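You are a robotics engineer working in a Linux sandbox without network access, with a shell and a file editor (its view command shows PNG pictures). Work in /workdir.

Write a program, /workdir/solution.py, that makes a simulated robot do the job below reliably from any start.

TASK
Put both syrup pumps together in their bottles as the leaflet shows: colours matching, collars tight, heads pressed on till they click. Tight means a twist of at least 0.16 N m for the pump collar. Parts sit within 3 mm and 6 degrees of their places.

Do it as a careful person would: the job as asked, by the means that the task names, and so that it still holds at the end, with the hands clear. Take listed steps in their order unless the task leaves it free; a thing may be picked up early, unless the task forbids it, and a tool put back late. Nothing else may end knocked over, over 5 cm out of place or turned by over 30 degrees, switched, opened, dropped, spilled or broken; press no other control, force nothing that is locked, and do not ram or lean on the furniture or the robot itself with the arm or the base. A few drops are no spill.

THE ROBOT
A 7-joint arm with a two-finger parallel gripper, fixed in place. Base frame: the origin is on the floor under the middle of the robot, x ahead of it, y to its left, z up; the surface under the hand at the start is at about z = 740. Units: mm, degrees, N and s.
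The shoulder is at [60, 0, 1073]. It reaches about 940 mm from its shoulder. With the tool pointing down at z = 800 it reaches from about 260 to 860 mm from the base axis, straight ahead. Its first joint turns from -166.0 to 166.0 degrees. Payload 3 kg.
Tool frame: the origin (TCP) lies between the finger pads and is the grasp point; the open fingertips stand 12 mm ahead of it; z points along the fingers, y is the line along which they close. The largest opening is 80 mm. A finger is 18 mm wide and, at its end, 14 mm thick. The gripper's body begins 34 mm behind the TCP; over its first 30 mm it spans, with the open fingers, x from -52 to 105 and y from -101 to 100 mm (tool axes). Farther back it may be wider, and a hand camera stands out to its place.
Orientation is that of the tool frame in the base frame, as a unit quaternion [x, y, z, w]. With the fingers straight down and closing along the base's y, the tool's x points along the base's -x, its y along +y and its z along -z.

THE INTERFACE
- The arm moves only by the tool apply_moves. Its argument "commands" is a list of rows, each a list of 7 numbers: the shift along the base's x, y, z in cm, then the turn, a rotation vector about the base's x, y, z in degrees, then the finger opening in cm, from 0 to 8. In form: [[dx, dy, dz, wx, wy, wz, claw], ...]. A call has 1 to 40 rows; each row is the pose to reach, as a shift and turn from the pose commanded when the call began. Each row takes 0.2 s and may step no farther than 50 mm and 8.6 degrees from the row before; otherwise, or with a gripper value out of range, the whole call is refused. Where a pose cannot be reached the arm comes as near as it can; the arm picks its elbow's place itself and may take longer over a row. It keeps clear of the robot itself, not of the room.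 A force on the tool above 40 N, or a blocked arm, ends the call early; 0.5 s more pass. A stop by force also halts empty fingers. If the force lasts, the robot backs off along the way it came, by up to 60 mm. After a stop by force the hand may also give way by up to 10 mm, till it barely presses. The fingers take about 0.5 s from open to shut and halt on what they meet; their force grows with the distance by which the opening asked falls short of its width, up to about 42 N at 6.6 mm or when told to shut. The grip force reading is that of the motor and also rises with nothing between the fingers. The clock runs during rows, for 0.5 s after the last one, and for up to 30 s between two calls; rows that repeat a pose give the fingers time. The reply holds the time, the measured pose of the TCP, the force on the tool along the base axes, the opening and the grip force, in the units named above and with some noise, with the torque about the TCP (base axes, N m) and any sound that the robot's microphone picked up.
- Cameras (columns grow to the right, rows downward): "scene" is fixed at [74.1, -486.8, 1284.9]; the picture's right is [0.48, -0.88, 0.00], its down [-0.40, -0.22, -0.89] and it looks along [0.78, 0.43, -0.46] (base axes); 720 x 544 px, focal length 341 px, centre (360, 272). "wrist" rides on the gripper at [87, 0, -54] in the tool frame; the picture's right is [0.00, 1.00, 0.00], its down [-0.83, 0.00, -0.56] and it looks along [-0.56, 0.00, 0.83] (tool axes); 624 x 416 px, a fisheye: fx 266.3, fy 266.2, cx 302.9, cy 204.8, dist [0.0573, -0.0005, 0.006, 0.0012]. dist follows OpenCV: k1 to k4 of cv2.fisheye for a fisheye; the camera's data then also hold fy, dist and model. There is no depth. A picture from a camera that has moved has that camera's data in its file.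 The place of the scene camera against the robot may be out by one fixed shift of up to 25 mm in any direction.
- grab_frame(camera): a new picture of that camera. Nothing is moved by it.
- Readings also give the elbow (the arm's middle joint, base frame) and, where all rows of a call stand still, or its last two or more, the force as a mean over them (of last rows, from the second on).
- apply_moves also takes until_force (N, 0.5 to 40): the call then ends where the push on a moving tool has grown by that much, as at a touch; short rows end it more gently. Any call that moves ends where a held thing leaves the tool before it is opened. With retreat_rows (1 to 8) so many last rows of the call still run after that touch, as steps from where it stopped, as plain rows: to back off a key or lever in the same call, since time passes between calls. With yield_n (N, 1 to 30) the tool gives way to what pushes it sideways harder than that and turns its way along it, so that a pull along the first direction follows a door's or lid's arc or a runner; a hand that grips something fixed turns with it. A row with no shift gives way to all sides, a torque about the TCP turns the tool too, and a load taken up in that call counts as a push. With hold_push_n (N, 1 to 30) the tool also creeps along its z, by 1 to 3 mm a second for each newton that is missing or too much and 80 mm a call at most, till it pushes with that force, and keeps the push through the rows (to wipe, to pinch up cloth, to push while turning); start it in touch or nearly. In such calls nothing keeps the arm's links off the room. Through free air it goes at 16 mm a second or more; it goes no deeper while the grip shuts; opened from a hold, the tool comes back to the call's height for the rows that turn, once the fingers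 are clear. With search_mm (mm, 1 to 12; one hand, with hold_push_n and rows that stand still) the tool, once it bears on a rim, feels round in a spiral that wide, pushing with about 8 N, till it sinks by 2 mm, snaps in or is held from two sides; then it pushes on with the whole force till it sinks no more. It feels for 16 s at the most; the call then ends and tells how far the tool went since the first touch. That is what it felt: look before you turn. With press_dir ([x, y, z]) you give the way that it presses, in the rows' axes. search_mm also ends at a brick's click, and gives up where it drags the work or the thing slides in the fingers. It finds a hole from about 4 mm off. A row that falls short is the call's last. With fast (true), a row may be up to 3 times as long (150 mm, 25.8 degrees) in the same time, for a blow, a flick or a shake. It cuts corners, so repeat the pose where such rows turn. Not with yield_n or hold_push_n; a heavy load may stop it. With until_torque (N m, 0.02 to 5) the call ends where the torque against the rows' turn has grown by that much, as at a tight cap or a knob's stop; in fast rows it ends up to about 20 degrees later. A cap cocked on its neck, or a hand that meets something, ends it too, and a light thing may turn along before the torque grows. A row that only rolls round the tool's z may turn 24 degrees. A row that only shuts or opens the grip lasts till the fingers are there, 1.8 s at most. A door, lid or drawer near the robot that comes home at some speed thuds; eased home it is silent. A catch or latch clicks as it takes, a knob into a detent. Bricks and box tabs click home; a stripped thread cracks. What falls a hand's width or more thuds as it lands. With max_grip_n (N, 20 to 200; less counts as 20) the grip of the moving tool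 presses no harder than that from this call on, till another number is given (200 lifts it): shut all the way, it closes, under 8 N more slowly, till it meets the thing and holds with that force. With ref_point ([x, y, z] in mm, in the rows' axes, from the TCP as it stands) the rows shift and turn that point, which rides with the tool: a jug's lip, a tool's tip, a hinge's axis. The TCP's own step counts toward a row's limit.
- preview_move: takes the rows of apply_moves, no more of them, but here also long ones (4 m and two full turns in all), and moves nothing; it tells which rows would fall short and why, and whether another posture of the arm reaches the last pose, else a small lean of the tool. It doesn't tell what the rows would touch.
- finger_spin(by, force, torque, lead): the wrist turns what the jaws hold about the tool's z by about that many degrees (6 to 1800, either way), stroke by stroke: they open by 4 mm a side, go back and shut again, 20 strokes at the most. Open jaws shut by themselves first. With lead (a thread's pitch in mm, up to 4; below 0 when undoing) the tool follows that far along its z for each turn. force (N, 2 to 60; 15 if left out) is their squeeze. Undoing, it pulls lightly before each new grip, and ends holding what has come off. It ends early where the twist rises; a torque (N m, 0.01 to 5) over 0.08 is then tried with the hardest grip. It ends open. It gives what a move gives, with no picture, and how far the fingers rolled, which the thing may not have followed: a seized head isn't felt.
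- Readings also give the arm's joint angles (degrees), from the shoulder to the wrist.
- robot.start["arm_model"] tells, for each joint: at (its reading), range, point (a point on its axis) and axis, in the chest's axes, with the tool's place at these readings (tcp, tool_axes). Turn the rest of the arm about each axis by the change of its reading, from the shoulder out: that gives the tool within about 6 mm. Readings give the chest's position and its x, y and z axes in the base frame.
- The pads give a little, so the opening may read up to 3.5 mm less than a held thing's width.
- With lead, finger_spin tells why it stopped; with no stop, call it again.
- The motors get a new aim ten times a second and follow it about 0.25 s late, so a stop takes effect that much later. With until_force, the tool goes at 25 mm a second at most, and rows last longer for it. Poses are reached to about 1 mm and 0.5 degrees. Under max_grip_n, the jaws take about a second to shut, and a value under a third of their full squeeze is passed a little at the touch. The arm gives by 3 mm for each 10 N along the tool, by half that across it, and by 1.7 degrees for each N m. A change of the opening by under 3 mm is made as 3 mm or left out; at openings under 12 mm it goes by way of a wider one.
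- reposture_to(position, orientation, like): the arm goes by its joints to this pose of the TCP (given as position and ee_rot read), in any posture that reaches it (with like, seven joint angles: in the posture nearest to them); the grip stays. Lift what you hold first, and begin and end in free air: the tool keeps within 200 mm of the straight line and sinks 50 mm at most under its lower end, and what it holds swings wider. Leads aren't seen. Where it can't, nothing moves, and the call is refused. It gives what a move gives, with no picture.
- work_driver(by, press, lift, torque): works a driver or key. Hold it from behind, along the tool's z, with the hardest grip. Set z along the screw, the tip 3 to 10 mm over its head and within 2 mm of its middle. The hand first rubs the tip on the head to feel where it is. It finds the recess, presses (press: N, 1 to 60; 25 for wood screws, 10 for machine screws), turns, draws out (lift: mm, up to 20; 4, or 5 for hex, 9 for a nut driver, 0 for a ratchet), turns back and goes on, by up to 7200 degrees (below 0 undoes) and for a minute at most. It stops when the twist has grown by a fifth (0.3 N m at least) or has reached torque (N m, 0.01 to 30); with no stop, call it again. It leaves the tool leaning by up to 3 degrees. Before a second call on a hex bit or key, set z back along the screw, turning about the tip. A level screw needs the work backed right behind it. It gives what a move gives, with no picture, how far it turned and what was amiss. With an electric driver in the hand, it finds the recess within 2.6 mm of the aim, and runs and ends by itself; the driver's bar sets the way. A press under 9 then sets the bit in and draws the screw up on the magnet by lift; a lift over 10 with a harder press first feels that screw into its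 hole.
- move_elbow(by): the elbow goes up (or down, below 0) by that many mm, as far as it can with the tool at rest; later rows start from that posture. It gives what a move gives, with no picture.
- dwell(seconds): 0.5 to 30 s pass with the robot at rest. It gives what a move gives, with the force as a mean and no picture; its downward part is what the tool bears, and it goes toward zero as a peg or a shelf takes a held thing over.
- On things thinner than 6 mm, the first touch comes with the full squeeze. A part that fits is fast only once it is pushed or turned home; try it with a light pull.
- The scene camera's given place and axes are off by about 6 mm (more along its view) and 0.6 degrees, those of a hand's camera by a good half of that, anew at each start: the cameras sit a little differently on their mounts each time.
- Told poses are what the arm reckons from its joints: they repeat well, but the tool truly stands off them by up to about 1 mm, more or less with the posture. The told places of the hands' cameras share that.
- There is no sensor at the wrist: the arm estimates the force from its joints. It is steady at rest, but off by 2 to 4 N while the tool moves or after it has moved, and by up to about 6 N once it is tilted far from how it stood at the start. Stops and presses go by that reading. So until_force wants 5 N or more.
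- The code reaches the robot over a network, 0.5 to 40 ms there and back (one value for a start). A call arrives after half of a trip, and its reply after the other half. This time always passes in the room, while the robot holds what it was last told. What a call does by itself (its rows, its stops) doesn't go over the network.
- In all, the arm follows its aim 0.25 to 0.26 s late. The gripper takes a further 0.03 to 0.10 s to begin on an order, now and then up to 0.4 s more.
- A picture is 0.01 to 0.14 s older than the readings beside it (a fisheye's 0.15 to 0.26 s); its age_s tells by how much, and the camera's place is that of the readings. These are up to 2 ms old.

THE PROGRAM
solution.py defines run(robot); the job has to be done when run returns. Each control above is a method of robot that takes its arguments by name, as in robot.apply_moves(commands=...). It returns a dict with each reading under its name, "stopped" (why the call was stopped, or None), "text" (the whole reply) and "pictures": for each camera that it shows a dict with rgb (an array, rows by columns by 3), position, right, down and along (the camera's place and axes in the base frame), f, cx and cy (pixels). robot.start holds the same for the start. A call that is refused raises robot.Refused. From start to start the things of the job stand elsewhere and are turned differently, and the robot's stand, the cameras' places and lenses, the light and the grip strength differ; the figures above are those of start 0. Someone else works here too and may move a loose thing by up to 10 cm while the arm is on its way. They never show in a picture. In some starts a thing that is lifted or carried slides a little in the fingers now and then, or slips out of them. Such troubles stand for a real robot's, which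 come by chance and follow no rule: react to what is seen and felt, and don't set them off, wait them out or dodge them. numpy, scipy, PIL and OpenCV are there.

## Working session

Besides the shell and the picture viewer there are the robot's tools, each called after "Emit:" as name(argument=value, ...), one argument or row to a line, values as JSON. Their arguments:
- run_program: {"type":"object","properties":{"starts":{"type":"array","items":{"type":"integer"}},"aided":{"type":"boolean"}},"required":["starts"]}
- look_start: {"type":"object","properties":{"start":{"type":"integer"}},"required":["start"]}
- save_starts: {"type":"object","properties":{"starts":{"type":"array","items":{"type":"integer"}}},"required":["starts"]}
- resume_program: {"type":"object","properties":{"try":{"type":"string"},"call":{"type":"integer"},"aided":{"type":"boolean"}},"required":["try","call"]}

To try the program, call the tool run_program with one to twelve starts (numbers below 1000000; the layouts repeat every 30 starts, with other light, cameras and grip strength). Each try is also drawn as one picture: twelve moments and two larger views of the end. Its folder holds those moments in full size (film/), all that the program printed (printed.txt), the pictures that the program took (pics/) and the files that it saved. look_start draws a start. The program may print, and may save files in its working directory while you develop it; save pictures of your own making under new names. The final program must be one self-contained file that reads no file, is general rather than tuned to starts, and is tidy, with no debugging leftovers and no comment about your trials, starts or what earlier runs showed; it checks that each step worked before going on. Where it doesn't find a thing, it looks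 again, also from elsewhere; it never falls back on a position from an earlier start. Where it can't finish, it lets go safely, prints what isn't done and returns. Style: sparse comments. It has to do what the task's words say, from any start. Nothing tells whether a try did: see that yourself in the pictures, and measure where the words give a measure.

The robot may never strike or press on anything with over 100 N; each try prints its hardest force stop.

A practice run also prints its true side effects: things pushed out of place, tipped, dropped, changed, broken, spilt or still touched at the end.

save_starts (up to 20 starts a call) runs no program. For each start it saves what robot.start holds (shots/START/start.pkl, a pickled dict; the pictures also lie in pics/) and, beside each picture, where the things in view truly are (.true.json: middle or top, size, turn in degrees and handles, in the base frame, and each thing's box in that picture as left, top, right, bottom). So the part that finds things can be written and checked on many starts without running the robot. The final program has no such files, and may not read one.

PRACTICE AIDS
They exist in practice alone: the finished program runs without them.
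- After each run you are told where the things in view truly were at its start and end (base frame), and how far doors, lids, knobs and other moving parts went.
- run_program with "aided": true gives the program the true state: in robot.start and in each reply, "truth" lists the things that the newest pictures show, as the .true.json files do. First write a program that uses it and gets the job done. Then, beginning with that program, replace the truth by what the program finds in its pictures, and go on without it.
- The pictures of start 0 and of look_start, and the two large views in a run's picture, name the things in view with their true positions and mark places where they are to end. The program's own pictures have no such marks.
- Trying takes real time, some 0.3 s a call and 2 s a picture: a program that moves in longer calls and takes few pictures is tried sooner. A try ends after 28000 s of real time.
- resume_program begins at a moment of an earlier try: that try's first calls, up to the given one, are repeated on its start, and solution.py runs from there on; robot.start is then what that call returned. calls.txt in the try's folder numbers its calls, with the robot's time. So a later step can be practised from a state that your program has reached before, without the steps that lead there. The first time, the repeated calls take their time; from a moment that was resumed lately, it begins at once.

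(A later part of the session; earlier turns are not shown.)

```bash
cd /workdir; cat dev/e_plan.py
```

```text
# ---------------------------------------------------------------- grasps

# heights along a part's axis: the best one to hold it at, and the lowest from which it can be fitted
HOLDS = {"barrel": (-15, -30), "spring": (27, 22), "plunger": (42, 26), "collar": (35, 35), "head": (18, 0)}
# height of a part's origin: at home, where it may first catch, while its place is looked at, and low enough to let go
PLACES = {
    "barrel": (866, 974, 992, 918),
    "spring": (838, 880, 896, 875),
    "plunger": (868, 880, 896, 875),
    "collar": (854, 887, 945, 864),
    "head": (906, 918, 936, 915),
}
SQUAT = ("collar", "head")
RUN_IN = 40.0


class Grasp:
    """A tool pose at a part; the part spans more than its width until the fingers have squared it."""

    def __init__(self, part, pos, rot, opening, width=None, span=None):
        self.part, self.pos, self.rot, self.opening, self.width, self.span = part, pos, rot, opening, width, span
        self.cost = 0.0


def in_tool(part, pos, rot):
    return part.carried(-pos, rot.T, pos)


def gripped(part, pos, rot):
    """The part in the tool frame, once the fingers have squared and centred it."""
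    held = in_tool(part, pos, rot)
    square = held.axis * ([0, 1, 0] if abs(held.axis[1]) > 0.85 else [1, 0, 1])
    held = held.carried(0, turn_onto(held.axis, square), held.at(-held.pos @ held.axis))
    return held.moved(held.pos - held.middle * [0, 1, 0])


def wide_open(part):
    return 2 * part.shape.radius + 16


def posture_cost(room, pos, rot, now=None):
    q, spare = room.kin.solve(pos, rot)
    gap = room.arm_gap(q)
    cost = np.maximum(0, 20 - spare) / 4 + np.maximum(0, 45 - gap) / 10
    if now is not None:
        cost += np.abs(q - now).max(1) / 150
    return np.where((spare > 3) & (gap > 8), cost, np.inf)


def hidden_share(part, eyes, others):
    """How much of the part each eye finds hidden, or set against other things."""
    points = part.skin()[::len(part.shape.skin) // 12]
    hidden, crowded = np.zeros((2, len(eyes), len(points)), bool)
    for other in others:
        if norm(other.middle - part.middle) < 170:
            hidden |= other.blocks(eyes[:, None], points, 1)
            crowded |= other.blocks(eyes[:, None], points, 3, 9)
    return hidden.mean(1) + 0.3 * crowded.mean(1)


def placings(room, held, bottle, now=None):
    """Tool rotations that set the held part upright into a bottle, with their costs."""
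    yaws = heading(bottle.rot[:, 0]) + (np.zeros(1) if held.kind == "head" else np.arange(0, 360, 15.0))
    rot = about_z(yaws) @ held.rot.T
    home, _, high, low = PLACES[held.kind]
    pos = np.array([*bottle.pos[:2], max(home, low - 8)]) - rot @ held.pos
    costs = posture_cost(room, np.vstack([pos, pos + (high - low + 8) * UP]), np.vstack([rot, rot]), now)
    gap = np.min([box_gap(room.points(room.stacks[bottle.colour][1:]), pos, rot, *hand_boxes(0, fingers=False), 30.0),
                  room.hand_gap(pos, rot, wide_open(held), skip=room.stacks[bottle.colour])], 0)
    return rot, costs.reshape(2, -1).mean(0) * 1.5 + np.where(gap < 2, np.inf, (30 - gap) / 10)


def approaches(part, fitting):
    """Tool poses round a part: its width there, the room it needs, the tool's lean against its axis, and a cost."""
    best, lowest = HOLDS[part.kind]
    slim, upright = part.shape.radius < 17, abs(part.axis[2]) > 0.7
    spins = np.arange(0.0, 360, 7.5) if upright else \
        heading(UP @ part.rot) + np.add.outer([0, 180], np.arange(-24.0, 25, 6)).ravel()
    most = 18 * slim + (0 if fitting or upright else 27 if slim else 18)
    spin, aside, skew, lean = grid(spins, (0.0, -3, 3) if slim and upright else [0.0], np.arange(-most, most + 1, 9.0),
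                                   np.arange(-90.0, 91, 5) if fitting else np.arange(-180.0, 180, 5))
    rot = part.rot @ about_z(spin) @ about_x(skew) @ about_y(-lean) @ DOWN
    tilt, roll = angle_between(rot[:, :, 2], -UP), np.abs(rot[:, 2, 1])
    heights = best + np.arange(-90.0, 40, 2)
    i, height = grid(np.flatnonzero((tilt < 51) & (roll < 0.45)), heights[heights >= (lowest if fitting else -200)])
    cos, sin = np.cos(np.radians(lean[i])), np.abs(np.sin(np.radians(lean[i])))
    radius, bottom, top = part.shape.solid.T[..., None]
    middle, reach = height - 2 * cos, 10 * np.abs(cos) + 9 * sin
    overlap = np.minimum(top, middle + reach) - np.maximum(bottom, middle - reach)
    widest = (radius * (overlap > -1.5)).max(0)
    length = (np.maximum(overlap, 0) * (radius == widest)).sum(0)
    cost = (tilt / 25 + 12 * roll + np.abs(skew) / 3 + np.abs(aside) / 1.5)[i] + np.maximum(14 - length, 0) / 3
    cost += np.maximum(14 - length, 0) * np.abs(skew[i]) / 20
    cost += np.minimum(np.abs(height - best) / 6, 2.5)
    if fitting:
        cost += np.abs(lean[i]) / 12 + 1.5 * (lean[i] < -40) + 4 * (part.kind == "collar") * (lean[i] != 0)
    if part.kind == "head":
        spout = np.abs(np.sin(np.radians(spin[i])))
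        cost += np.where((spout > 0.5) & (widest > 15), np.inf, 6 * spout)
    keep = (length > 7.9) & np.isfinite(cost)
    i, width = i[keep], 2 * widest[keep]
    pos = part.at(height[keep]) + aside[i, None] * level(spin[i]) @ part.rot.T
    return pos, rot[i], width, skew[i], lean[i], cost[keep]


def end_approaches(part):
    """The same for taking a short part that lies by its two ends."""
    side, skew, tilt = grid((-90, 90), np.arange(-24.0, 25, 8), np.arange(-50.0, 51, 5))
    rot, each = about_z(heading(part.axis) + side + skew) @ about_y(tilt) @ DOWN, np.ones(len(side))
    return np.outer(each, part.middle), rot, each * part.shape.high, skew, 0 * each, 7 + np.abs([skew / 3, tilt / 25]).sum(0)


def grasps(room, part, now, fitting, skip, enough):
    """The grasps that are free of all things, the likely best first, as long as their cost is below enough()."""
    options = [approaches(part, fitting)]
    if not fitting and abs(part.axis[2]) < 0.7 and part.kind != "barrel":
        options.append(end_approaches(part))
    pos, rot, width, skew, lean, cost = map(np.concatenate, zip(*options))
    span = width / np.cos(np.radians(skew)) + 20 * np.abs(np.tan(np.radians(skew)))
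    skip = [part, *skip]
    cloud, skin = room.points(skip), part.skin()
    near = KDTree(cloud)
    touching = (near.query(skin)[0] < 2.5).sum()
    for batch in np.array_split(np.argsort(cost), len(cost) // 250 + 1):
        if not len(batch) or cost[batch[0]] >= enough():
            return
        for size in np.unique(span[batch]):
            i = batch[span[batch] == size]
            rise = np.maximum(0, 1.2 - room.height(pos[i], rot[i], size + 8))
            pos[i] += rise[:, None] * unit(UP - rot[i, 2, 1:2] * rot[i, :, 1])
            cost[i] += np.where(rise > 10.5, np.inf, rise / 4)
            for points, boxes in ((cloud, hand_boxes(size + 8)), (skin, hand_boxes(0, fingers=False))):
                i = i[cost[i] < enough()]
                if len(i):
                    cost[i[box_gap(points, pos[i], rot[i], *boxes, 1.0) < 0.5]] = np.inf
        batch = batch[cost[batch] < enough()]
        if not len(batch):
            continue
        cost[batch] += posture_cost(room, pos[batch], rot[batch], now)
        cost[batch] += 3 * hidden_share(part, pos[batch] + rot[batch] @ (CAMERA - RUN_IN * UP), room.besides(*skip))
        for i, spare in itertools.product(batch[np.argsort(cost[batch])], (9, 6.5, 4)):
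            grasp = Grasp(part, pos[i], rot[i], span[i] + 2 * spare, width[i], span[i])
            grasp.cost = cost[i] + (9 - spare) / 2
            if grasp.cost >= enough() or grasp.opening > 80:
                continue
            way = pos[i] + np.vstack([np.outer([0, -13, -26, -RUN_IN], rot[i, :, 2]), np.outer([20, 45, 70], UP)])
            rots, boxes = np.tile(rot[i], (len(way), 1, 1)), hand_boxes(grasp.opening)
            gap = box_gap(cloud, way, rots, *boxes, 8.0).min()
            grasp.cost += (8 - gap) ** 2 / 10
            if gap < 0.5 or grasp.cost >= enough() or room.height(way[:1], rots[:1], grasp.opening)[0] < 0.5:
                continue
            squared = gripped(part, pos[i], rot[i]).carried(pos[i], rot[i])
            grasp.cost += 6 * ((near.query(squared.skin(), distance_upper_bound=3)[0] < 2.5).sum() > touching + 4)
            if grasp.cost < enough() and box_gap(skin, way[:2], rots[:2], *boxes, 1.0).min() > 0.5:
                yield grasp, lean[i]


def can_work(room, grasp):
    ends = grasp.pos + [-RUN_IN * grasp.rot[:, 2], 70 * UP]
    return np.isfinite(posture_cost(room, ends, np.array([grasp.rot] * 2))).all()


def best_grasp(room, part, bottle, now, skip=(), limit=25.0):
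    """The grasp that best suits both the taking and the fitting, if there is one."""
    best, place_costs = None, {}
    for way_round in [part] + [part.flipped()] * (part.kind == "spring"):
        for grasp, lean in grasps(room, way_round, now, True, [part, *skip], lambda: limit - 0.5):
            held = gripped(way_round, grasp.pos, grasp.rot)
            key = lean, round((held.pos @ held.axis) / 15), part.kind == "head" and round(heading(held.rot[1]))
            if key not in place_costs:
                place_costs[key] = placings(room, held, bottle)[1].min()
            grasp.cost += place_costs[key]
            if grasp.cost < limit and can_work(room, grasp):
                best, limit, grasp.lean = grasp, grasp.cost, lean
    if best:
        part.pos, part.rot, best.part = best.part.pos, best.part.rot, part
    if best: log("  grasp", part, "cost %.1f" % best.cost, "lean", best.lean, "h", (best.pos - best.part.pos) @ best.part.axis, "open", best.opening, best.pos, best.rot[:, 2] * 10, best.rot[:, 0] * 10)
    return best


def free_spots(room, part):
    """Poses of the part on flat and empty ground amid the work, the best first."""
    corners = np.vstack([slab.rim(100) for slab in (*room.slabs, room.leaflet)])[:, :2].astype(np.float32)
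    hull, skin = cv2.convexHull(corners), (part.skin() - part.middle)[::5]
    x, y = grid(*[np.arange(a, b, 20.0) for a, b in zip(corners.min(0), corners.max(0))])
    places = np.array([(*p, 0) for p in zip(x, y) if cv2.pointPolygonTest(hull, p, True) > 25])
    cloud = room.points([part])
    low, tall = (KDTree(points[:, :2]) for points in (cloud, cloud[cloud[:, 2] > 795]))
    spots = []
    for yaw in np.arange(0, 360, 30.0):
        feet = places[:, None] + skin @ about_z(yaw).T
        floor, gap = room.floor(feet, 3.0), low.query(feet[..., :2])[0].min(1)
        cost = -np.minimum(gap, 40) / 8 - np.minimum(tall.query(places[:, :2])[0], 130) / 15
        cost += norm((places - part.middle)[:, :2]) / 110 + abs(wrap(yaw)) / 120
        off_rim = np.abs(room.tray.outside(feet)).min(1) > 35
        for i in np.flatnonzero((np.ptp(floor, axis=1) == 0) & (gap > 16) & off_rim):
            spots.append((cost[i], places[i] + (floor[i, 0] - skin[:, 2].min()) * UP, yaw))
    for _, middle, yaw in sorted(spots, key=lambda spot: spot[0]):
        yield part.carried(middle - part.middle, about_z(yaw), part.middle)


def tipped(room, grasp, angle):
    """The gripped part, swung about the closing line toward upright, if the hand can set it down so."""
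    held = gripped(grasp.part, grasp.pos, grasp.rot)
    rot = min((turn(a * grasp.rot[:, 1]) @ grasp.rot for a in (-angle, angle)), key=lambda r: r[2, 2])
    laid = held.carried(0, rot)
    gain = angle_between(grasp.part.axis, UP) - angle_between(laid.axis, UP)
    clear = room.height((TABLE - laid.skin()[:, 2].min()) * UP[None], rot[None], grasp.opening)[0] > -2
    if angle and (gain < angle - 8 or not clear or (laid.kind == "head" and abs(laid.rot[2, 0]) > 0.45)):
        return None
    return laid.moved(laid.pos + grasp.pos)


def best_end(room, grasp, laid, bottle, now):
    """Where to set a gripped part down; a slim one has to be fit to take from there."""
    held, best = gripped(grasp.part, grasp.pos, grasp.rot), None
    for spot in itertools.islice(free_spots(room, laid), 0, 500, 7):
        rot = spot.rot @ held.rot.T
        end = Grasp(spot, spot.pos - rot @ held.pos, rot, min(80, grasp.width + 14))
        end.pos += UP * max(0.5, 1.5 - room.height(end.pos[None], rot[None], end.opening)[0])
        if room.hand_gap(end.pos[None], rot[None], end.opening)[0] > 8 and can_work(room, end):
            then = end if laid.kind in SQUAT else best_grasp(room, spot, bottle, now, limit=best.cost if best else 22)
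            if then:
                best, end.cost = end, then.cost
        if best and best.cost < 13:
            break
    return best


def best_move(room, part, bottle, now, skip=()):
    """A grasp and a pose for setting the part down: tipped toward upright, or where it is easier to take."""
    for angle in (72, 0) if part.kind in SQUAT and part.axis[2] < 0.7 else (0,):
        found, limit = [], 35.0
        for grasp, _ in grasps(room, part, now, False, skip, lambda: limit):
            laid = tipped(room, grasp, angle)
            if laid and can_work(room, grasp):
                found.append((grasp, laid))
                limit = min(limit, grasp.cost + 1) * (len(found) < 20)
        for grasp, laid in sorted(found, key=lambda f: f[0].cost)[:3]:
            with room.without(part):
                end = best_end(room, grasp, laid, bottle, now)
            if end:
                return grasp, end
    return None
```

```bash
cd /workdir; cat dev/f_job.py
```

```text
# ---------------------------------------------------------------- job

STEPS = list(itertools.product(("barrel", "spring", "plunger", "collar", "head"), ("red", "green")))
TWIST = 0.25
SURE, LIKELY = 1.4, 1.22
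WANTED = [("head", "red"), ("head", "green"), ("collar", None), ("barrel", None), ("plunger", "red"),
          ("plunger", "green"), ("spring", None)]


class Scout:
    """Looks about and keeps the room up to date."""

    def __init__(self, arm):
        self.arm, self.room, self.shoulder = arm, arm.room, arm.kin.shoulder * [1, 1, 0]
        self.mount, self.gains, self.calibrated = np.zeros(6), np.ones(3), False

    def look(self):
        arm = self.arm
        time.sleep(0.15)
        reply = arm.robot.grab_frame(camera="wrist")
        view = View(reply["pictures"]["wrist"], arm.pos, arm.rot, arm.width, self.mount, self.gains)
        log_view(view, reply)
        return view

    def look_from(self, pos, rot, cost):
        """A list with the picture from the best of some tool poses, empty if none of them can be reached."""
        arm = self.arm
        cost = cost + posture_cost(self.room, pos, rot, arm.q)
        for i in np.argsort(cost)[:min(120, np.isfinite(cost).sum())]:
            pose = pos[i][None], rot[i][None], max(arm.width, arm.opening)
            if self.room.hand_gap(*pose, held=arm.held) > 15 and self.room.height(*pose, arm.held) > 35:
                try:
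                    arm.travel(pos[i], rot[i])
                except Unreachable:
                    continue
                return [self.look()]
        return []

    def look_down(self, radius, azimuth):
        """A picture from high over the table."""
        pull, sink = grid([0, 40, 80], [0, 30])
        rot = np.tile(about_z(azimuth) @ about_y(15) @ DOWN, (len(pull), 1, 1))
        eye = self.shoulder + (radius + np.sign(400 - radius) * pull)[:, None] * level(azimuth)
        eye[:, 2] = 1225 - radius / 10 - sink
        return self.look_from(eye - rot @ CAMERA, rot, (pull + sink) / 20)

    def look_round(self, centre, heights):
        """Pictures to all sides from over a place."""
        out, views = (np.array([*centre[:2], 0]) - self.shoulder), []
        swings = np.array([-95.0, -10, 75, 160])
        for swing, height in zip(swings if self.arm.q[6] > -35 else swings[::-1], heights):
            pull, rise = grid([0, 50, 100, 160, 230], [0, 40, 80, 130])
            pos = self.shoulder + out - pull[:, None] * unit(out) + (height + rise)[:, None] * UP
            rot = np.tile(about_z(heading(out) + swing) @ DOWN, (len(pos), 1, 1))
            views += self.look_from(pos, rot, (pull + rise) / 30)
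        return views

    def look_at(self, part, earlier=()):
        """A close picture of a part, from another side than the earlier ones."""
        azimuth, dip, aside, distance = grid(np.arange(0, 360, 20.0), (45.0, 55, 65, 75), (0, -12), (140, 180))
        sight = level(azimuth) * np.cos(np.radians(dip))[:, None] - np.sin(np.radians(dip))[:, None] * UP
        eyes = part.middle - (distance + 25 * (part.kind == "barrel"))[:, None] * sight
        rot = about_z(azimuth) @ about_y(dip + aside - 56) @ DOWN
        cost = 6 * hidden_share(part, eyes, self.room.besides(part)) + np.abs(dip - 50) / 15 - aside / 30 + distance / 30
        for view in earlier:
            cost += 3 * np.cos(np.radians(azimuth - heading(part.middle - view.eye))) ** 2
        return self.look_from(eyes - rot @ CAMERA, rot, cost)

    def look_over(self, radius, azimuths):
        side = 1 if self.arm.q[0] > np.mean(azimuths) else -1
        return [view for azimuth in sorted(azimuths)[::-side] for view in self.look_down(radius, azimuth)]

    def overview(self):
        """Finds the stand, the tray, the board and the leaflet."""
        room, views, bottles = self.room, [], None
        for radius, azimuths in ((250, (-35, 0, 35)), (480, (-60, -20, 20, 60))):
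            views += self.look_over(radius, azimuths)
            if not self.calibrated and views:
                pixels = np.concatenate([view.rgb[view.clear()] for view in views]) + 5.0
                self.gains[:] = np.median(pixels[:, 1:2] / pixels, 0)
            bottles = views and find_stand(views, self.shoulder + [450, 0, 0], 750)
            if bottles:
                break
        else:
            raise Lost("the bottles are not to be seen")
        centre = stand_pose(bottles)[0]
        for offsets in ((-30, 0, 30), (-55, -15, 15, 55)):
            views += self.look_over(540, heading(centre - self.shoulder[:2]) + np.array(offsets))
            if not self.calibrated:
                bottles = calibrate(views, bottles)
            tray, board = find_slab(views, "blue", TRAY, centre), find_slab(views, "wood", BOARD, centre)
            board = board and fit_board(nearest_views(views, board.at(0, 0, BOARD), 3), board)
            leaflet = board and find_leaflet(views, board, centre)
            if tray and leaflet:
                room.tray, room.leaflet = tray, leaflet
                room.set_board(board)
                room.set_stand(fit_stand(views, bottles, 4))
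                return views
        raise Lost("the tray, the board or the leaflet is not to be seen")

    def survey(self):
        room, first = self.room, not self.calibrated
        room.loose = []
        for _ in range(2):
            views = self.overview()
            near = self.look_round(room.plate.centre, (920, 960, 920, 960))
            both = near + nearest_views(views, room.bottles[0].pos, 3)
            stand = calibrate(both, room.bottles) if first else fit_stand(near, fit_stand(both, room.stand, 7), 3)
            log("mount", self.mount * 10, support(stand, near))
            if len(near) > 2 and support(stand, near)[0] > (0.5 if first else 0.35):
                break
        else:
            raise Lost("the bottles do not show clearly")
        room.set_stand(stand)
        self.calibrated = True
        for view in views:
            view.maps.clear()
        views = views[-3:] + near + self.look_round(room.board.centre, [900] * 4)
        room.set_board(fit_board(views[-4:], room.board, (0,)) or room.board)
        self.take_stock(views)
        log_room(self)

    def follow_stand(self, views, unsure):
        """Keeps up with the stand, which may have slid under a push or a twist."""
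        before = [t for t in self.room.stand if t is not unsure]
        after = fit_stand(views, fit_stand(views, before, 9, [unsure]), 3, [unsure])
        share, shift = support(after, views, [unsure])[0], max(norm(a.pos - b.pos) for a, b in zip(after, before))
        log("  follow", after[0].pos - before[0].pos, after[1].pos - before[1].pos, "%.2f" % share)
        if share < 0.33:
            raise Moved("the bottles are no longer where they were")
        if shift > 1.5:
            self.room.set_stand(after)

    def missing(self, kind, colour):
        return (1 if colour else 2) - sum(t.kind == kind and t.colour == colour for t in self.room.things)

    def expected(self, kind, colour):
        slab = self.room.tray if kind in SQUAT else self.room.board
        return self.room.last_seen.get((kind, colour), slab.centre)

    def take_stock(self, views, wanted=WANTED, centre=None, half=320):
        """Looks in the pictures for the parts that are missing."""
        for kind, colour in wanted:
            middle, tried = self.expected(kind, colour) if centre is None else centre, []
            while self.missing(kind, colour) > 0:
                if not self.find(Hunt(self.room, views, kind, colour), middle, half, tried):
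                    break

    def find(self, hunt, centre, half, tried):
        """Notes one more part if it can; what is doubtful gets a closer look."""
        doubtful = []
        for place in hunt.places(centre, half)[:6]:
            if all(norm(p - place) > 20 for p in tried):
                mark, part = hunt.judge(place)
                if mark > SURE and (part.kind not in SQUAT or part.axis[2] > 0.99):
                    return self.note(mark, part)
                if mark > 0.6:
                    doubtful.append((mark, place, part))
        for _, place, part in sorted(doubtful, key=lambda f: -f[0]):
            if len(tried) < 3 and all(norm(p - place) > 20 for p in tried):
                tried.append(place)
                if self.note(*self.study(part, hunt.views)):
                    return True
        return False

    def note(self, mark, part):
        if mark > LIKELY:
            log("found", part, part.middle, part.axis * 10, "%.2f" % mark, truth_of(part))
            self.room.loose.append(part)
        return mark > LIKELY

    def study(self, part, earlier=()):
        """A mark for the part and its pose, from two close pictures and the nearest earlier one."""
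        self.room.loose.append(part)
        try:
            views = self.look_at(part)
            views += self.look_at(part, views)
        finally:
            self.room.loose.remove(part)
        views += nearest_views(earlier, part.middle, 1)
        return Hunt(self.room, views, part.kind, part.colour).judge(part.at(SPOTS[part.kind][1]))

    def parts(self, kind, colour):
        """The loose parts of a kind; one that is missing is looked for near and far."""
        room = self.room
        around = [self.expected(kind, colour), None, room.board.centre, room.tray.centre, room.plate.centre]
        around += [room.board.at(x, y, 0.0) for x in (-160, 160) for y in (-160, 160)]
        for centre in around:
            if centre is None:
                self.survey()
            if centre is None and self.missing(kind, colour) > 0:
                views = self.look_over(480, heading(room.plate.centre - self.shoulder) + np.array([-55, -20, 20, 55]))
                self.take_stock(views, [(kind, colour)], half=700)
            elif self.missing(kind, colour) > 0:
                self.take_stock(self.look_round(centre, [910] * 4), [(kind, colour)], centre)
            found = [t for t in room.loose if t.kind == kind and t.colour == colour]
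            if found:
                return found
        raise Lost(f"the {Thing(kind, UP, None, colour)} is not to be found")


class Job:
    def __init__(self, robot):
        self.room = Room(robot.start)
        self.robot, self.arm = robot, Arm(robot, self.room)
        self.scout = Scout(self.arm)
        self.source, self.fast, self.done = None, False, set()

    def choose(self, kind, colour):
        """The best grasp on a part for this bottle; a part that lies badly is first laid elsewhere."""
        room = self.room
        for _ in range(5):
            parts = self.scout.parts(kind, colour if kind in ("plunger", "head") else None)
            bottle = room.stacks[colour][0]
            for skip in ((), list(room.loose)):
                options = list(filter(None, (best_grasp(room, part, bottle, self.arm.q, skip) for part in parts)))
                if options:
                    return min(options, key=lambda grasp: grasp.cost)
                move = next(filter(None, (best_move(room, part, bottle, self.arm.q, skip) for part in parts)), None)
                if move:
                    log("  MOVE", move[0].part, move[0].part.axis * 10, move[0].pos, move[0].width, move[0].span, move[1].pos)
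                    self.take(move[0])
                    self.lift()
                    self.lay_down(move[1])
                    break
            else:
                break
        raise Lost(f"there is no way to take the {kind}")

    def take(self, grasp):
        """Closes the fingers on a part, after a last look at it."""
        arm, room, part = self.arm, self.room, grasp.part
        arm.opening = grasp.opening
        arm.travel(grasp.pos - RUN_IN * grasp.rot[:, 2], grasp.rot)
        view, others = self.scout.look(), room.besides(part)
        spin = 4 * (part.kind == "head" or abs(part.axis[2]) < 0.7)
        seen = adjust(part, [view], (2.5, 2.5, 0.3), (0.3, 0.3, spin), others, reaches=(5, 3, 2, 1.5, 1))
        share, shown = support([seen], [view], others)
        log("  before grasp", seen.middle - part.middle, turn_of(seen.rot @ part.rot.T), "%.2f %.2f" % (share, shown), truth_of(seen))
        if shown > 0.25 and share < 0.3:
            room.forget(part)
            raise Moved(f"the {part} is no longer where it was")
        if norm(seen.middle - part.middle) > 4:
            room.forget(part)
            if share > 0.55:
                room.loose.append(seen)
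            raise Trouble(f"the {part} has shifted")
        swing, height = about_z(turn_of(seen.rot @ part.rot.T)[2]), (grasp.pos - part.pos) @ part.axis
        pos, rot = grasp.pos + (seen.at(height) - part.at(height)) * [1, 1, 0], swing @ grasp.rot
        room.forget(part)
        arm.line(pos - 32 * rot[:, 2], rot)
        if arm.line(pos, rot, step=3, until_force=9) and norm(arm.pos - pos) > 2.5:
            raise Trouble(f"the fingers met something beside the {part}")
        held = gripped(seen, arm.pos, arm.rot)
        arm.fingers(0)
        log("  held", held.pos, held.axis * 10, arm.width)
        if not grasp.width - 2 < arm.width + 1.2 < grasp.span + 2:
            raise Trouble(f"the fingers missed the {part}")
        arm.held, arm.grip = held, arm.width
        self.source = Grasp(held.carried(pos, rot), pos, rot, grasp.opening)

    def lift(self):
        if self.arm.shift(70 * UP, step=25):
            self.arm.rows([self.arm.aim] * 2)
            raise Trouble(f"the {self.arm.held} did not come up freely")

    def let_go(self, opening):
        arm = self.arm
        if arm.reply["stopped"] and arm.force[2] > 4:
            arm.shift(0.6 * UP)
        arm.held = None
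        arm.fingers(opening)
        arm.shift(-RUN_IN * arm.rot[:, 2], step=20)

    def lay_down(self, end):
        """Puts the part in the fingers on the table and looks how it has come to rest."""
        arm = self.arm
        arm.travel(end.pos + 45 * UP, end.rot)
        arm.line(end.pos + 14 * UP, step=5, until_force=8)
        arm.line(end.pos, step=2, until_force=7)
        self.let_go(end.opening)
        self.room.forget(end.part)
        self.scout.note(*self.scout.study(end.part))

    def see_held(self, view, doubt):
        """Measures how the part sits in the fingers; it may have slid."""
        part = self.arm.held.carried(view.pos, view.rot)
        spring, spin = part.kind == "spring", 0.3 + 4 * (part.kind == "head")
        across = unit(np.cross(view.rot[:, 1], part.axis))
        axes = np.column_stack([across, np.cross(part.axis, across), part.axis])

        def measure(guess, slack):
            seen = adjust(guess, [view], (slack, slack / 5, slack), (slack / 2, slack, spin), axes=axes, pivot=view.pos,
                          reaches=(5, 3, 2, 1.5, 1))
            share = support([seen], [view])[0] + (coils(view, seen) / 2 if spring else 0)
            return share - angle_between(seen.axis, part.axis) / 100, seen

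        share, seen = measure(part, 1.0)
        log("  in hand", (seen.pos - part.pos) @ view.rot, turn_of(seen.rot @ part.rot.T) @ axes, "%.2f" % share, truth_of(seen), 'nominal', truth_of(part))
        log_held(part)
        if doubt or (not spring and (share < 0.75 or norm(seen.middle - part.middle) > 1.5)):
            share += 0.05
            for roll in (0, -7, 7, -14, 14):
                for x, z, lean in itertools.product((0, -6, 6), (0, 6, 12, -6), (0, -10, 10)):
                    guess = part.carried(view.rot @ [x, 0, z], turn(axes @ [roll, lean, 0]), view.pos)
                    share, seen = max((share, seen), measure(guess, 4.0), key=lambda f: f[0])
                if share > 0.6:
                    break
            log("  SLID?", (seen.pos - part.pos) @ view.rot, turn_of(seen.rot @ part.rot.T) @ axes, "%.2f" % share, truth_of(seen))
            if share < 0.4 and not spring:
                raise Trouble(f"it does not show how the {part} sits in the fingers")
        self.arm.held = in_tool(seen, view.pos, view.rot)
        return seen

    def see_stack(self, view, colour, held):
        """Measures where the bottle stands, close up."""
        room, stack = self.room, self.room.stacks[colour]
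        shown = [t for t in stack if t.kind in ("bottle", "barrel", "collar")]
        others = [t for t in room.besides(*shown) if t.kind != "spring"] + [held]
        seen = fit([view], lambda x: [t.carried([*x, 0], np.eye(3)) for t in shown], (1.5, 1.5), others, (4, 2.5, 1.5, 1))
        share, visible = support(seen, [view], others)
        log("  stack", seen[0].pos - stack[0].pos, "%.2f %.2f" % (share, visible))
        if visible > 0.15 and share < 0.3:
            raise Moved("the bottles are no longer where they were")
        return seen[0].pos if visible > 0.15 else stack[0].pos

    def tool_for(self, spot, height, bottle):
        """The tool pose that holds the part upright over a spot, a head with its spout the right way."""
        held, rot = self.arm.held, self.arm.aim[1]
        rot = turn(np.degrees(np.cross(rot @ held.axis, UP))) @ rot
        if held.kind == "head":
            rot = about_z(heading(bottle.rot[:, 0]) - heading(rot @ held.rot[:, 0])) @ rot
        return np.array([*spot[:2], height]) - rot @ held.pos, rot

    def held_height(self):
        return (self.arm.pos + self.arm.rot @ self.arm.held.pos)[2]

    def lower(self, spot, bottle):
        """Lowers the part into its place by feel; tells whether it went in."""
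        arm, (home, catch, _, low) = self.arm, PLACES[self.arm.held.kind]
        heights = np.arange(home - (7.0 if arm.held.kind == "plunger" else 1.0), low)
        pos, rot = self.tool_for(spot, 0, bottle)
        gaps = self.room.hand_gap(pos + np.outer(heights, UP), np.tile(rot, (len(heights), 1, 1)), wide_open(arm.held))
        deepest = min(low - 2, heights[gaps < 2.5].max(initial=heights[0] - 1) + 1)
        arm.line(pos + self.held_height() * UP, rot)
        for height, step in ((925 if arm.held.kind == "barrel" else catch + 5, 5), (deepest, 2)):
            if height < self.held_height() and arm.line(pos + height * UP, rot, step=step, until_force=7):
                break
        log("  lowered to", self.held_height(), arm.force, arm.width)
        if self.held_height() >= low:
            arm.rows([arm.aim] * 5, hold_push_n=8, search_mm=5, press_dir=[0, 0, -1])
            log("  SEARCH", self.held_height(), arm.pos - pos, arm.reply["stopped"])
        return self.held_height() < low

    def insert(self, colour):
        """Brings the part in the fingers to where it may be let go, screwed or pressed."""
        arm, bottle, (home, _, high, _) = self.arm, self.room.stacks[colour][0], PLACES[self.arm.held.kind]
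        rots, costs = placings(self.room, arm.held, bottle, arm.q)
        if not np.isfinite(costs.min()):
            raise Trouble(f"the {arm.held} cannot be brought over the bottle")
        rot = rots[costs.argmin()]
        arm.travel(np.array([*bottle.pos[:2], high]) - rot @ arm.held.pos, rot)
        for attempt in range(3):
            view = self.scout.look()
            spot = self.see_stack(view, colour, self.see_held(view, attempt > 0))
            if self.held_height() < high - 4:
                arm.shift((high - self.held_height()) * UP)
            inside = self.lower(spot, bottle)
            hollow = arm.held.kind == "plunger" and self.held_height() < home - 5
            if inside and not hollow:
                return
            arm.shift((high - self.held_height()) * UP, step=10)
            if hollow:
                self.done.remove((self.room.stacks[colour].pop().kind, colour))
                raise Trouble("there is no spring under the plunger")
        raise Moved(f"the {arm.held} does not go in")

    def spin(self, by, **options):
        arm = self.arm
        stopped = arm.read(self.robot.finger_spin(by=by, force=20, lead=3 * float(np.sign(by)), **options))
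        arm.opening = arm.width
        log("  spin", stopped, arm.pos, arm.width, arm.reply["clock"])
        return "torque asked" in (stopped or "")

    def press(self):
        """Presses a head on till it clicks or will go no farther."""
        arm, home = self.arm, False
        for _ in range(10):
            arm.rows([(arm.aim[0] - 1.5 * k * UP, arm.aim[1]) for k in (1, 2, 2)], pressing=True)
            home = "snap" in arm.reply["text"] or "click" in arm.reply["text"] or arm.force[2] > 32
            if home or arm.reply["stopped"]:
                break
        log("  pressed", self.held_height(), arm.force, home)
        arm.rows([(arm.pos + 0.3 * UP, arm.aim[1])] * 2)
        return home

    def seat(self):
        """Screws or presses the part in the fingers if it needs that; tells whether it is fast."""
        part = self.arm.held
        if part.kind == "collar":
            square = angle_between(self.arm.rot[:, 2], -UP) < 2.5 and norm(part.pos[:2]) < 2.5
            return square and any(self.spin(360, torque=TWIST) for _ in range(5))
        return part.kind != "head" or self.press()

    def bring(self, kind, colour):
        """Takes a part to its bottle and seats it."""
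        arm, room = self.arm, self.room
        self.take(self.choose(kind, colour))
        bottle = room.stacks[colour][0]
        home = Thing(kind, [*bottle.pos[:2], PLACES[kind][0]], bottle.rot, arm.held.colour)
        self.fast = False
        self.lift()
        try:
            self.insert(colour)
            self.fast = self.seat()
        except Dropped:
            if norm((arm.pos - bottle.pos)[:2]) > 60:
                raise
        room.stacks[colour].append(home)
        self.let_go(wide_open(home))

    def inspect(self, views, colour):
        """Where the newest part sits on its bottle, if it is to be seen there; a spring has to be out of sight."""
        stack = self.room.stacks[colour]
        home, others = stack[-1], [t for t in self.room.besides(stack[-1]) if t.kind != "spring"]
        if home.kind == "spring":
            log("  inspect spring", ["%.3f" % clutter(view, stack[1]) for view in views], truth_of(home))
            return home if np.mean([clutter(view, stack[1]) for view in views]) < 0.125 else None
        turns = {"plunger": (1, 1, 0), "head": (1, 1, 6)}.get(home.kind, (0.5, 0.5, 0))
        guesses = [home.moved(home.at(rise)) for rise in (0, 6, 12, 19, 26, 34, 42)]
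        share, seen = likeliest(guesses, views, (0.7, 0.7, 3), turns, others, pivot=home.pos)
        log("  inspect", home, seen.pos - home.pos, turn_of(seen.rot @ home.rot.T), "%.2f" % share, truth_of(seen))
        return seen if share > 0.4 else None

    def confirm(self, kind, colour):
        """Looks whether the part sits right, and mends it if it does not."""
        scout, stack = self.scout, self.room.stacks[colour]
        height = max(t.at(t.shape.high)[2] for t in stack) + 65
        views = scout.look_round(stack[0].pos, [height] * (3 if self.fast else 4))
        scout.follow_stand(views, stack[-1])
        stack, seen = self.room.stacks[colour], self.inspect(views, colour)
        home = stack.pop()
        if seen and kind == "spring" and not self.fast:
            scout.take_stock(views, [(kind, None)], home.pos)
            seen = seen if scout.missing(kind, None) else None
        if seen is None:
            self.room.forget(home)
            raise Trouble(f"the {home} is not on its bottle")
        proud = (seen.pos - home.pos)[2] > (4 if kind == "plunger" else 2.2)
        askew = kind == "head" and abs(turn_of(seen.rot @ home.rot.T)[2]) > 4
        try:
            if proud or askew or (kind in SQUAT and not self.fast):
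                log("  MEND")
                self.mend(seen, stack[0])
            else:
                self.done.add((kind, colour))
        finally:
            stack.append(home)

    def mend(self, part, bottle):
        """Takes a part that does not sit right once more and seats it again."""
        grasp = best_grasp(self.room, part, bottle, self.arm.q)
        if grasp is None:
            raise Lost(f"the {part} cannot be set right")
        self.room.loose.append(part)
        try:
            self.take(grasp)
            jammed, self.fast = self.fast, False
            if part.kind != "collar":
                self.lower(bottle.pos, bottle)
            elif jammed:
                self.spin(-500)
            self.fast = self.seat()
        finally:
            self.room.loose = [t for t in self.room.loose if norm(t.pos - part.pos) > 20]
            self.let_go(wide_open(part))

    def recover(self):
        """Frees the hand: a part that it still holds goes back to where it came from."""
        arm = self.arm
        with contextlib.suppress(Dropped):
            if arm.held is not None:
                self.lay_down(self.source)
                return
        arm.fingers(min(80, max(arm.width, arm.opening) + 8))
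        arm.shift(-RUN_IN * arm.rot[:, 2] if self.room.gap(arm.q[None], arm.opening)[0] < 15 else 5 * UP, step=15)

    def left(self):
        return [step for step in STEPS if step not in self.done]

    def work(self):
        self.arm.line([*self.arm.pos[:2], max(self.arm.pos[2], 1130)])
        tries, surveyed, troubled = [], False, False
        while self.left():
            step = kind, colour = self.left()[0]
            log("##", *step, self.arm.reply["clock"], "call", CALLS[0])
            tries.append(step)
            if tries.count(step) > 9:
                raise Lost(f"the {kind} will not sit right")
            try:
                if troubled:
                    self.recover()
                if not surveyed:
                    self.scout.survey()
                surveyed, troubled = True, False
                if self.room.stacks[colour][-1].kind != kind:
                    self.bring(kind, colour)
                self.confirm(kind, colour)
            except Lost:
                raise
            except Trouble as trouble:
                log("TROUBLE", trouble)
                surveyed, troubled = surveyed and not isinstance(trouble, Moved), True


def run(robot):
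    job = Job(robot)
    try:
        job.work()
    except (Trouble, robot.Refused) as trouble:
        left = ", ".join(f"{kind} ({colour} bottle)" for kind, colour in job.left())
        print(f"Stopped because {trouble}. Not done: {left}.")
        with contextlib.suppress(Trouble, robot.Refused):
            job.recover()
    with contextlib.suppress(Trouble, robot.Refused):
        job.arm.shift(50 * UP)
```

```bash
cd /workdir; cat dev/a_base.py dev/b_things.py; cat dev/g8.py dev/inject.py dev/z_log.py
```

```text
"""Assembles two syrup pumps: barrels, springs, plungers, collars, heads."""
import contextlib
import itertools
import time

import cv2
import numpy as np
from scipy import ndimage
from scipy.spatial import KDTree
from scipy.spatial.transform import Rotation

TABLE, BOARD, TRAY, NECK = 740.0, 749.0, 744.0, 866.0
UP = np.array([0.0, 0.0, 1.0])
DOWN = np.diag([-1.0, 1.0, -1.0])
CAMERA = np.array([86.6, 0.0, -53.6])


class Trouble(Exception):
    """A step did not work out."""


class Unreachable(Trouble):
    """The arm has no way there."""


class Moved(Trouble):
    """The large things are not where they were seen."""


class Dropped(Trouble):
    """A part has left the fingers."""


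class Lost(Trouble):
    """Looking again has not helped."""


def norm(v):
    return np.linalg.norm(v, axis=-1)


def unit(v):
    return v / (norm(v)[..., None] + 1e-12)


def turn(vector):
    return Rotation.from_rotvec(vector, degrees=True).as_matrix()


def turn_of(matrix):
    return Rotation.from_matrix(matrix).as_rotvec(degrees=True)


def turn_onto(a, b):
    return turn(angle_between(a, b) * unit(np.cross(a, b)))


def about_x(angle):
    return turn(np.multiply.outer(angle, [1.0, 0.0, 0.0]))


def about_y(angle):
    return turn(np.multiply.outer(angle, [0.0, 1.0, 0.0]))


def about_z(angle):
    return turn(np.multiply.outer(angle, UP))


def heading(v):
    return np.degrees(np.arctan2(v[..., 1], v[..., 0]))


def level(angle):
    a = np.radians(angle)
    return np.stack([np.cos(a), np.sin(a), 0 * a], -1)


def angle_between(a, b):
    return np.degrees(np.arccos(np.clip((unit(a) * unit(b)).sum(-1), -1, 1)))


def wrap(angle):
    return (angle + 180) % 360 - 180


def grid(*axes):
    return [a.ravel() for a in np.meshgrid(*axes, indexing="ij")]


# ---------------------------------------------------------------- things

class Shape:
    """A stack of cylinders (radius, bottom, top); sides and rims (radius, height) show as edges."""

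    def __init__(self, sides, rims, fill=(), spout=None):
        self.sides, self.rims, self.spout = sides, rims, spout
        self.solid = np.array([*sides, *fill], float)
        self.radius, self.low, self.high = self.solid[:, 0].max(), self.solid[:, 1].min(), self.solid[:, 2].max()
        step = 4 if self.radius < 25 else 9
        rings = [(r, h) for r, a, b in self.solid for h in np.linspace(a, b, int((b - a) / step) + 2)]
        rings += [(r, self.high) for r in np.arange(1, self.solid[self.solid[:, 2].argmax(), 0], step)]
        self.skin = np.vstack([r * level(np.linspace(0, 360, int(6.3 * r / step) + 2)[1:]) + h * UP for r, h in rings])
        if spout is not None:
            self.skin = np.vstack([self.skin] + [spout + d for d in SPOUT_RADIUS * np.vstack([np.eye(3), -np.eye(3)])])

    def blocks(self, eye, points, margin, beyond=1.0):
        """Which sight lines meet the shape; they end at the points, or that many times as far."""
        radius, low, high = self.solid.T
        (x, y, z), (dx, dy, dz) = (np.moveaxis(v[..., None], -2, 0) for v in (eye, points - eye + 1e-9))
        a, b = (low - margin - z) / dz, (high + margin - z) / dz
        first, last = np.maximum(np.minimum(a, b), 0), np.minimum(np.maximum(a, b), beyond)
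        t = np.clip(-(x * dx + y * dy) / (dx * dx + dy * dy), first, last)
        hit = ((first < last) & (np.hypot(x + t * dx, y + t * dy) < radius + margin)).any(-1)
        if self.spout is not None:
            sight, beads = (points - eye)[..., None, :], self.spout - eye[..., None, :]
            t = np.minimum((sight * beads).sum(-1) / (sight * sight).sum(-1), beyond)
            hit |= (norm(beads - t[..., None] * sight) < SPOUT_RADIUS + margin).any(-1)
        return hit

    def contour(self, eyes, step):
        """Per eye: edge points, their normals, which of them show, and which lie on the outline."""
        eyes = eyes[:, None]
        r, h, sign = np.array([(r, h, sign) for r, low, high in self.sides for sign in (-1, 1)
                               for h in np.linspace(low + 1, high - 1, int((high - low) / step) + 1)]).T
        cosine = r / np.maximum(norm(eyes[..., :2]), 1e-6)
        normals = [level(heading(eyes) + sign * np.degrees(np.arccos(np.minimum(cosine, 1))))]
        points = [r[:, None] * normals[0] + h[:, None] * UP]
        for r, h in self.rims:
            a = np.linspace(0, 360, int(6.3 * r / step) + 3)[1:]
            points.append(r * level(a) + h * UP + 0 * eyes)
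            normals.append(unit(np.cross(level(a + 90), points[-1] - eyes)))
        for sign in (-1, 1) if self.spout is not None else ():
            normals.append(sign * unit(np.cross(np.gradient(self.spout, axis=0), self.spout - eyes)))
            points.append(self.spout + SPOUT_RADIUS * normals[-1])
        points, normals = np.hstack(points), np.hstack(normals)
        ahead, behind = (self.blocks(eyes, points + side * normals, 0, 9) for side in (0.9, -0.9))
        shown = ~self.blocks(eyes, points, -0.25)
        shown[:, :cosine.shape[1]] &= cosine < 1
        return points, np.where(ahead[..., None], -normals, normals), shown, shown & (ahead != behind)


SPOUT_RADIUS = 4.0
SPOUT = np.array([(x, 0, np.interp(x, (34, 44), (17, 13))) for x in np.arange(19, 44.1, 2.5)])
SHAPES = {
    "barrel": Shape([(3.5, -108, -54), (11.8, -45, 0), (11.8, 3, 14)],
                    [(3.5, -108), (16, 0), (16, 3), (11.8, 14), (9.3, 14)], [(16, 0, 3), (7.5, -51, -45)]),
    "spring": Shape([(7.7, 0, 30)], [(7.7, 0), (7.7, 30)]),
    "plunger": Shape([(8.2, 0, 14), (5.5, 14, 49.5)], [(8.2, 0), (8.2, 14), (5.5, 49.5)]),
    "collar": Shape([(21.5, 0, 33)], [(21.5, 0), (18, 0), (21.5, 33), (6.2, 33)]),
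    "head": Shape([(13, 0, 13), (17, 13, 24)], [(13, 0), (6, 0), (17, 13), (17, 24)], spout=SPOUT),
    "bottle": Shape([(44.3, -112, -48), (17, -21, 0)], [(17, 0), (13, 0)],
                    [(44.3, -122, -112), (40, -48, -36), (30, -36, -27)]),
    "tube": Shape([(15.5, 0, 75)], [(15.5, 0), (15.5, 75), (12, 75)]),
    "cup": Shape([(11.5, 0, 12)], [(11.5, 0), (11.5, 12), (8.3, 12)]),
    "socket": Shape([(11.8, 0, 17)], [(11.8, 0), (11.8, 17), (8.7, 17)]),
}


class Thing:
    """A part with its pose; its z is its axis, and a head's spout points along its x."""

    def __init__(self, kind, pos, rot=None, colour=None):
        self.kind, self.colour, self.shape = kind, colour, SHAPES[kind]
        self.pos = np.array(pos, float)
        self.rot = np.eye(3) if rot is None else np.array(rot, float)

    def __str__(self):
        return f"{self.colour} {self.kind}" if self.colour else self.kind

    @property
    def axis(self):
        return self.rot[:, 2]

    @property
    def middle(self):
        return self.at((self.shape.low + self.shape.high) / 2)

    def at(self, height):
        return self.pos + np.multiply.outer(height, self.axis)

    def moved(self, pos=None, rot=None):
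        return Thing(self.kind, self.pos if pos is None else pos, self.rot if rot is None else rot, self.colour)

    def carried(self, shift, rot, pivot=0.0):
        """The thing turned about a pivot and then shifted."""
        return self.moved(rot @ (self.pos - pivot) + pivot + shift, rot @ self.rot)

    def flipped(self):
        return self.carried(0, turn(180 * self.rot[:, 0]), self.middle)

    def skin(self):
        return self.shape.skin @ self.rot.T + self.pos

    def blocks(self, eye, points, margin, beyond=1.0):
        return self.shape.blocks((eye - self.pos) @ self.rot, (points - self.pos) @ self.rot, margin, beyond)


class Slab:
    """A flat rectangle on the table."""

    def __init__(self, centre, yaw, size, top):
        self.centre, self.yaw, self.top = np.array([centre[0], centre[1], 0.0]), yaw, top
        self.half = np.array(size) / 2

    def outside(self, points):
        return (np.abs(((points - self.centre) @ about_z(self.yaw))[..., :2]) - self.half).max(-1)

    def at(self, x, y, z):
        return np.stack(np.broadcast_arrays(x, y, z), -1) @ about_z(self.yaw).T + self.centre

    def rim(self, step):
        corners = self.half * [(1, 1), (-1, 1), (-1, -1), (1, -1), (1, 1)]
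        x, y = np.concatenate([np.linspace(a, b, int(norm(b - a) / step) + 1)
                               for a, b in zip(corners, corners[1:])]).T
        return self.at(x, y, self.top)


def holders(board):
    """The tubes and sockets that are fixed on the drying board."""
    return [Thing(kind, board.at(x, y, BOARD)) for kind, x in (("tube", 80), ("cup", -5), ("socket", -90))
            for y in (-50, 50)]


def bottles_at(centre, yaw):
    """The two bottles of the stand; the yaw leads from the red to the green one."""
    return [Thing("bottle", np.array([*centre[:2], NECK]) + side * level(yaw), about_z(yaw - 90), colour)
            for side, colour in ((-62, "red"), (62, "green"))]


def stand_pose(bottles):
    return (bottles[0].pos + bottles[1].pos)[:2] / 2, heading(bottles[1].pos - bottles[0].pos)


def leaflet_skin(slab):
    """Points on the easel; the slab's x points the way that the leaflet faces."""
    t, y = grid(np.linspace(0, 1, 28), np.linspace(-214, 214, 36))
    face = slab.at(100 - 158 * t, y, TABLE + 270 * t)
    x, y, z = grid(np.linspace(-100, 100, 12), [-214, -110, 0, 110, 214], np.linspace(0, 270, 16))
    under = z < (100 - x) * 270 / 158
    return np.concatenate([face, slab.at(x[under], y[under], TABLE + z[under])])


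# dropped collars/heads in random poses near the stand: y.sh g8 seed count
rng=np.random.default_rng(int(sys.argv[1])); q=np.array([0,20,0,100,0,60,0.]); stat={}
def log(*a): pass
for it in range(int(sys.argv[2])):
    n=rng.choice([i for i in range(30) if i!=19]); room=make_room(n,rng); room.loose=[t for t in room.loose if t.kind in SQUAT]
    kind=rng.choice(sys.argv[3:] or SQUAT); col='red' if kind in ('head','plunger') else None
    for c in ('red','green'):
        b=room.stacks[c][0]
        for k in list(PLACES)[:list(PLACES).index(kind)]: room.stacks[c].append(Thing(k,[*b.pos[:2],PLACES[k][0]],b.rot))
    b=room.stacks['red'][0]; room.loose=[t for t in room.loose if (t.kind,t.colour)!=(kind,col)]
    while True:
        src=room.tray.centre if kind in SQUAT else room.board.centre
        c=room.plate.centre+rng.uniform(0,.8)*(src-room.plate.centre)+rng.normal(0,75,3)*[1,1,0]
        W=resting(room,kind,col,c); w=W[rng.integers(len(W))]; p=w[rng.integers(len(w))]
        if kind=='collar' and rng.random()<.4: p=p.flipped()
        sk=p.skin(); p=p.moved(p.pos+UP*(room.floor(sk)-sk[:,2]).max())
        if KDTree(room.points()).query(p.skin())[0].min()>3 and all(norm((p.middle-h.pos)[:2])>h.shape.radius for h in room.things) and room.leaflet.outside(p.middle)>10: break
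    o='%2d %s r%d d%d'%(n,kind,norm(p.middle[:2]),min(norm((p.middle-x.pos)[:2]) for x in room.bottles)); t=time.time(); r='loop'
    for step in range(5):
        room.loose.append(p); o+=' [%d]'%angle_between(p.axis,UP)
        g=best_grasp(room,p,b,q)
        if g: o+=' fit%d/%d'%(g.cost,g.lean); r='ok%d'%step; break
        m=best_move(room,p,b,q)
        if not m: r='fail'; o+=' FAIL'; pickle.dump((room,p,b),open('/tmp/fail8_%s_%d.pkl'%(sys.argv[1],it),'wb')); break
        room.loose.remove(p); p=m[1].part; o+=' move%d'%m[0].cost; z=p.axis[2]
        goal=UP if z>.7 else -UP if z<-.7 else unit(p.axis*[1,1,0]); p=p.carried(0,turn_onto(p.axis,goal),p.middle)
        if kind=='head' and abs(z)<.7: p=min((p.carried(0,turn(a*p.axis),p.middle) for a in np.arange(-45,46,3.)),key=lambda t:abs(t.rot[2,0]+.29))
        sk=p.skin(); p=p.moved(p.pos+UP*(room.floor(sk)-sk[:,2]).max())
    stat[r]=stat.get(r,0)+1
    if r!='ok0' or time.time()-t>10: print(it,o,'%ds'%(time.time()-t),flush=True)
print(stat)

RNG = np.random.default_rng(int(time.time()))
WANT = {}
_rows = Arm.rows
def rows(self, poses, pressing=False, **options):
    h = self.held
    if h is not None and WANT.get(h.kind, 0) > 0 and len(poses) > 7 and not options and norm((poses[-1][0] - self.pos)[:2]) > 120:
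        WANT[h.kind] -= 1; k = int(RNG.integers(3, len(poses) - 3)); p0, r0 = self.aim
        cm = [[*map(float, (p - p0) / 10), *map(float, turn_of(r @ r0.T)), min(8, self.width / 10 + 1.2)] for p, r in poses[:k + 2]]
        for c in cm[:k]: c[6] = 0.0
        self.robot.apply_moves(commands=cm); log('INJECT', h.kind, poses[k][0])
        return self.read(self.robot.apply_moves(commands=[[0.0] * 7] * 2))
    return _rows(self, poses, pressing, **options)
Arm.rows = rows


import pickle, traceback, sys
np.set_printoptions(precision=1, suppress=True, linewidth=220)
LOG, VIEWS, TRUTH, CALLS, T0 = [], [], [], [0], time.time()
def log(*a): LOG.append(' '.join('%.1f' % x if isinstance(x, (float, np.floating)) else str(x) for x in a))
def log_view(view, reply):
    if reply.get('truth') is not None: TRUTH[:] = reply['truth']
    VIEWS.append(dict(pic=view.lens, pos=view.pos, rot=view.rot, width=view.width, truth=list(TRUTH))); log('  view', len(VIEWS) - 1, 'real %.0f' % (time.time() - T0))
def truth_of(p):
    c = p.middle + (15 * p.rot[:, 0] if p.kind == 'head' else 0)
    T = [t for t in TRUTH if p.kind in t['name'] and (p.colour or '') in t['name']]
    if not T: return ''
    t = min(T, key=lambda t: norm(c - t['centre'])); return 'err %s tilt %s yaw %s' % (c - t['centre'], t['tilt'], t['yaw'])
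def log_held(p): VIEWS[-1]['held'] = (p.kind, p.pos, p.rot, p.colour)
ROOMS = []
def log_room(scout):
    r = scout.room; sl = lambda s: (s.centre, s.yaw, s.half * 2, s.top)
    ROOMS.append(dict(mount=scout.mount.copy(), gains=scout.gains.copy(), stand=stand_pose(r.bottles), board=sl(r.board), tray=sl(r.tray), leaflet=sl(r.leaflet), loose=[(t.kind, t.pos, t.rot, t.colour) for t in r.loose]))
class Counted:
    def __init__(s, r): s.r = r
    def __getattr__(s, n):
        f = getattr(s.r, n)
        if n in ('start', 'Refused'): return f
        def g(**k):
            CALLS[0] += 1; return f(**k)
        return g
_run = run
def run(robot):
    try: _run(Counted(robot))
    except BaseException:
        log(traceback.format_exc()); print(traceback.format_exc()[-900:])
    open('log.txt', 'w').write('\n'.join(LOG)); pickle.dump(dict(views=dict(enumerate(VIEWS)), start=robot.start, rooms=ROOMS), open('data.pkl', 'wb'))
    print('\n'.join(l[:110] for l in LOG if any(k in l[:12] for k in ('TROUBLE', 'DROP', 'MEND', 'MOVE', 'SEARCH'))), 'real %.0f' % (time.time() - T0))
```

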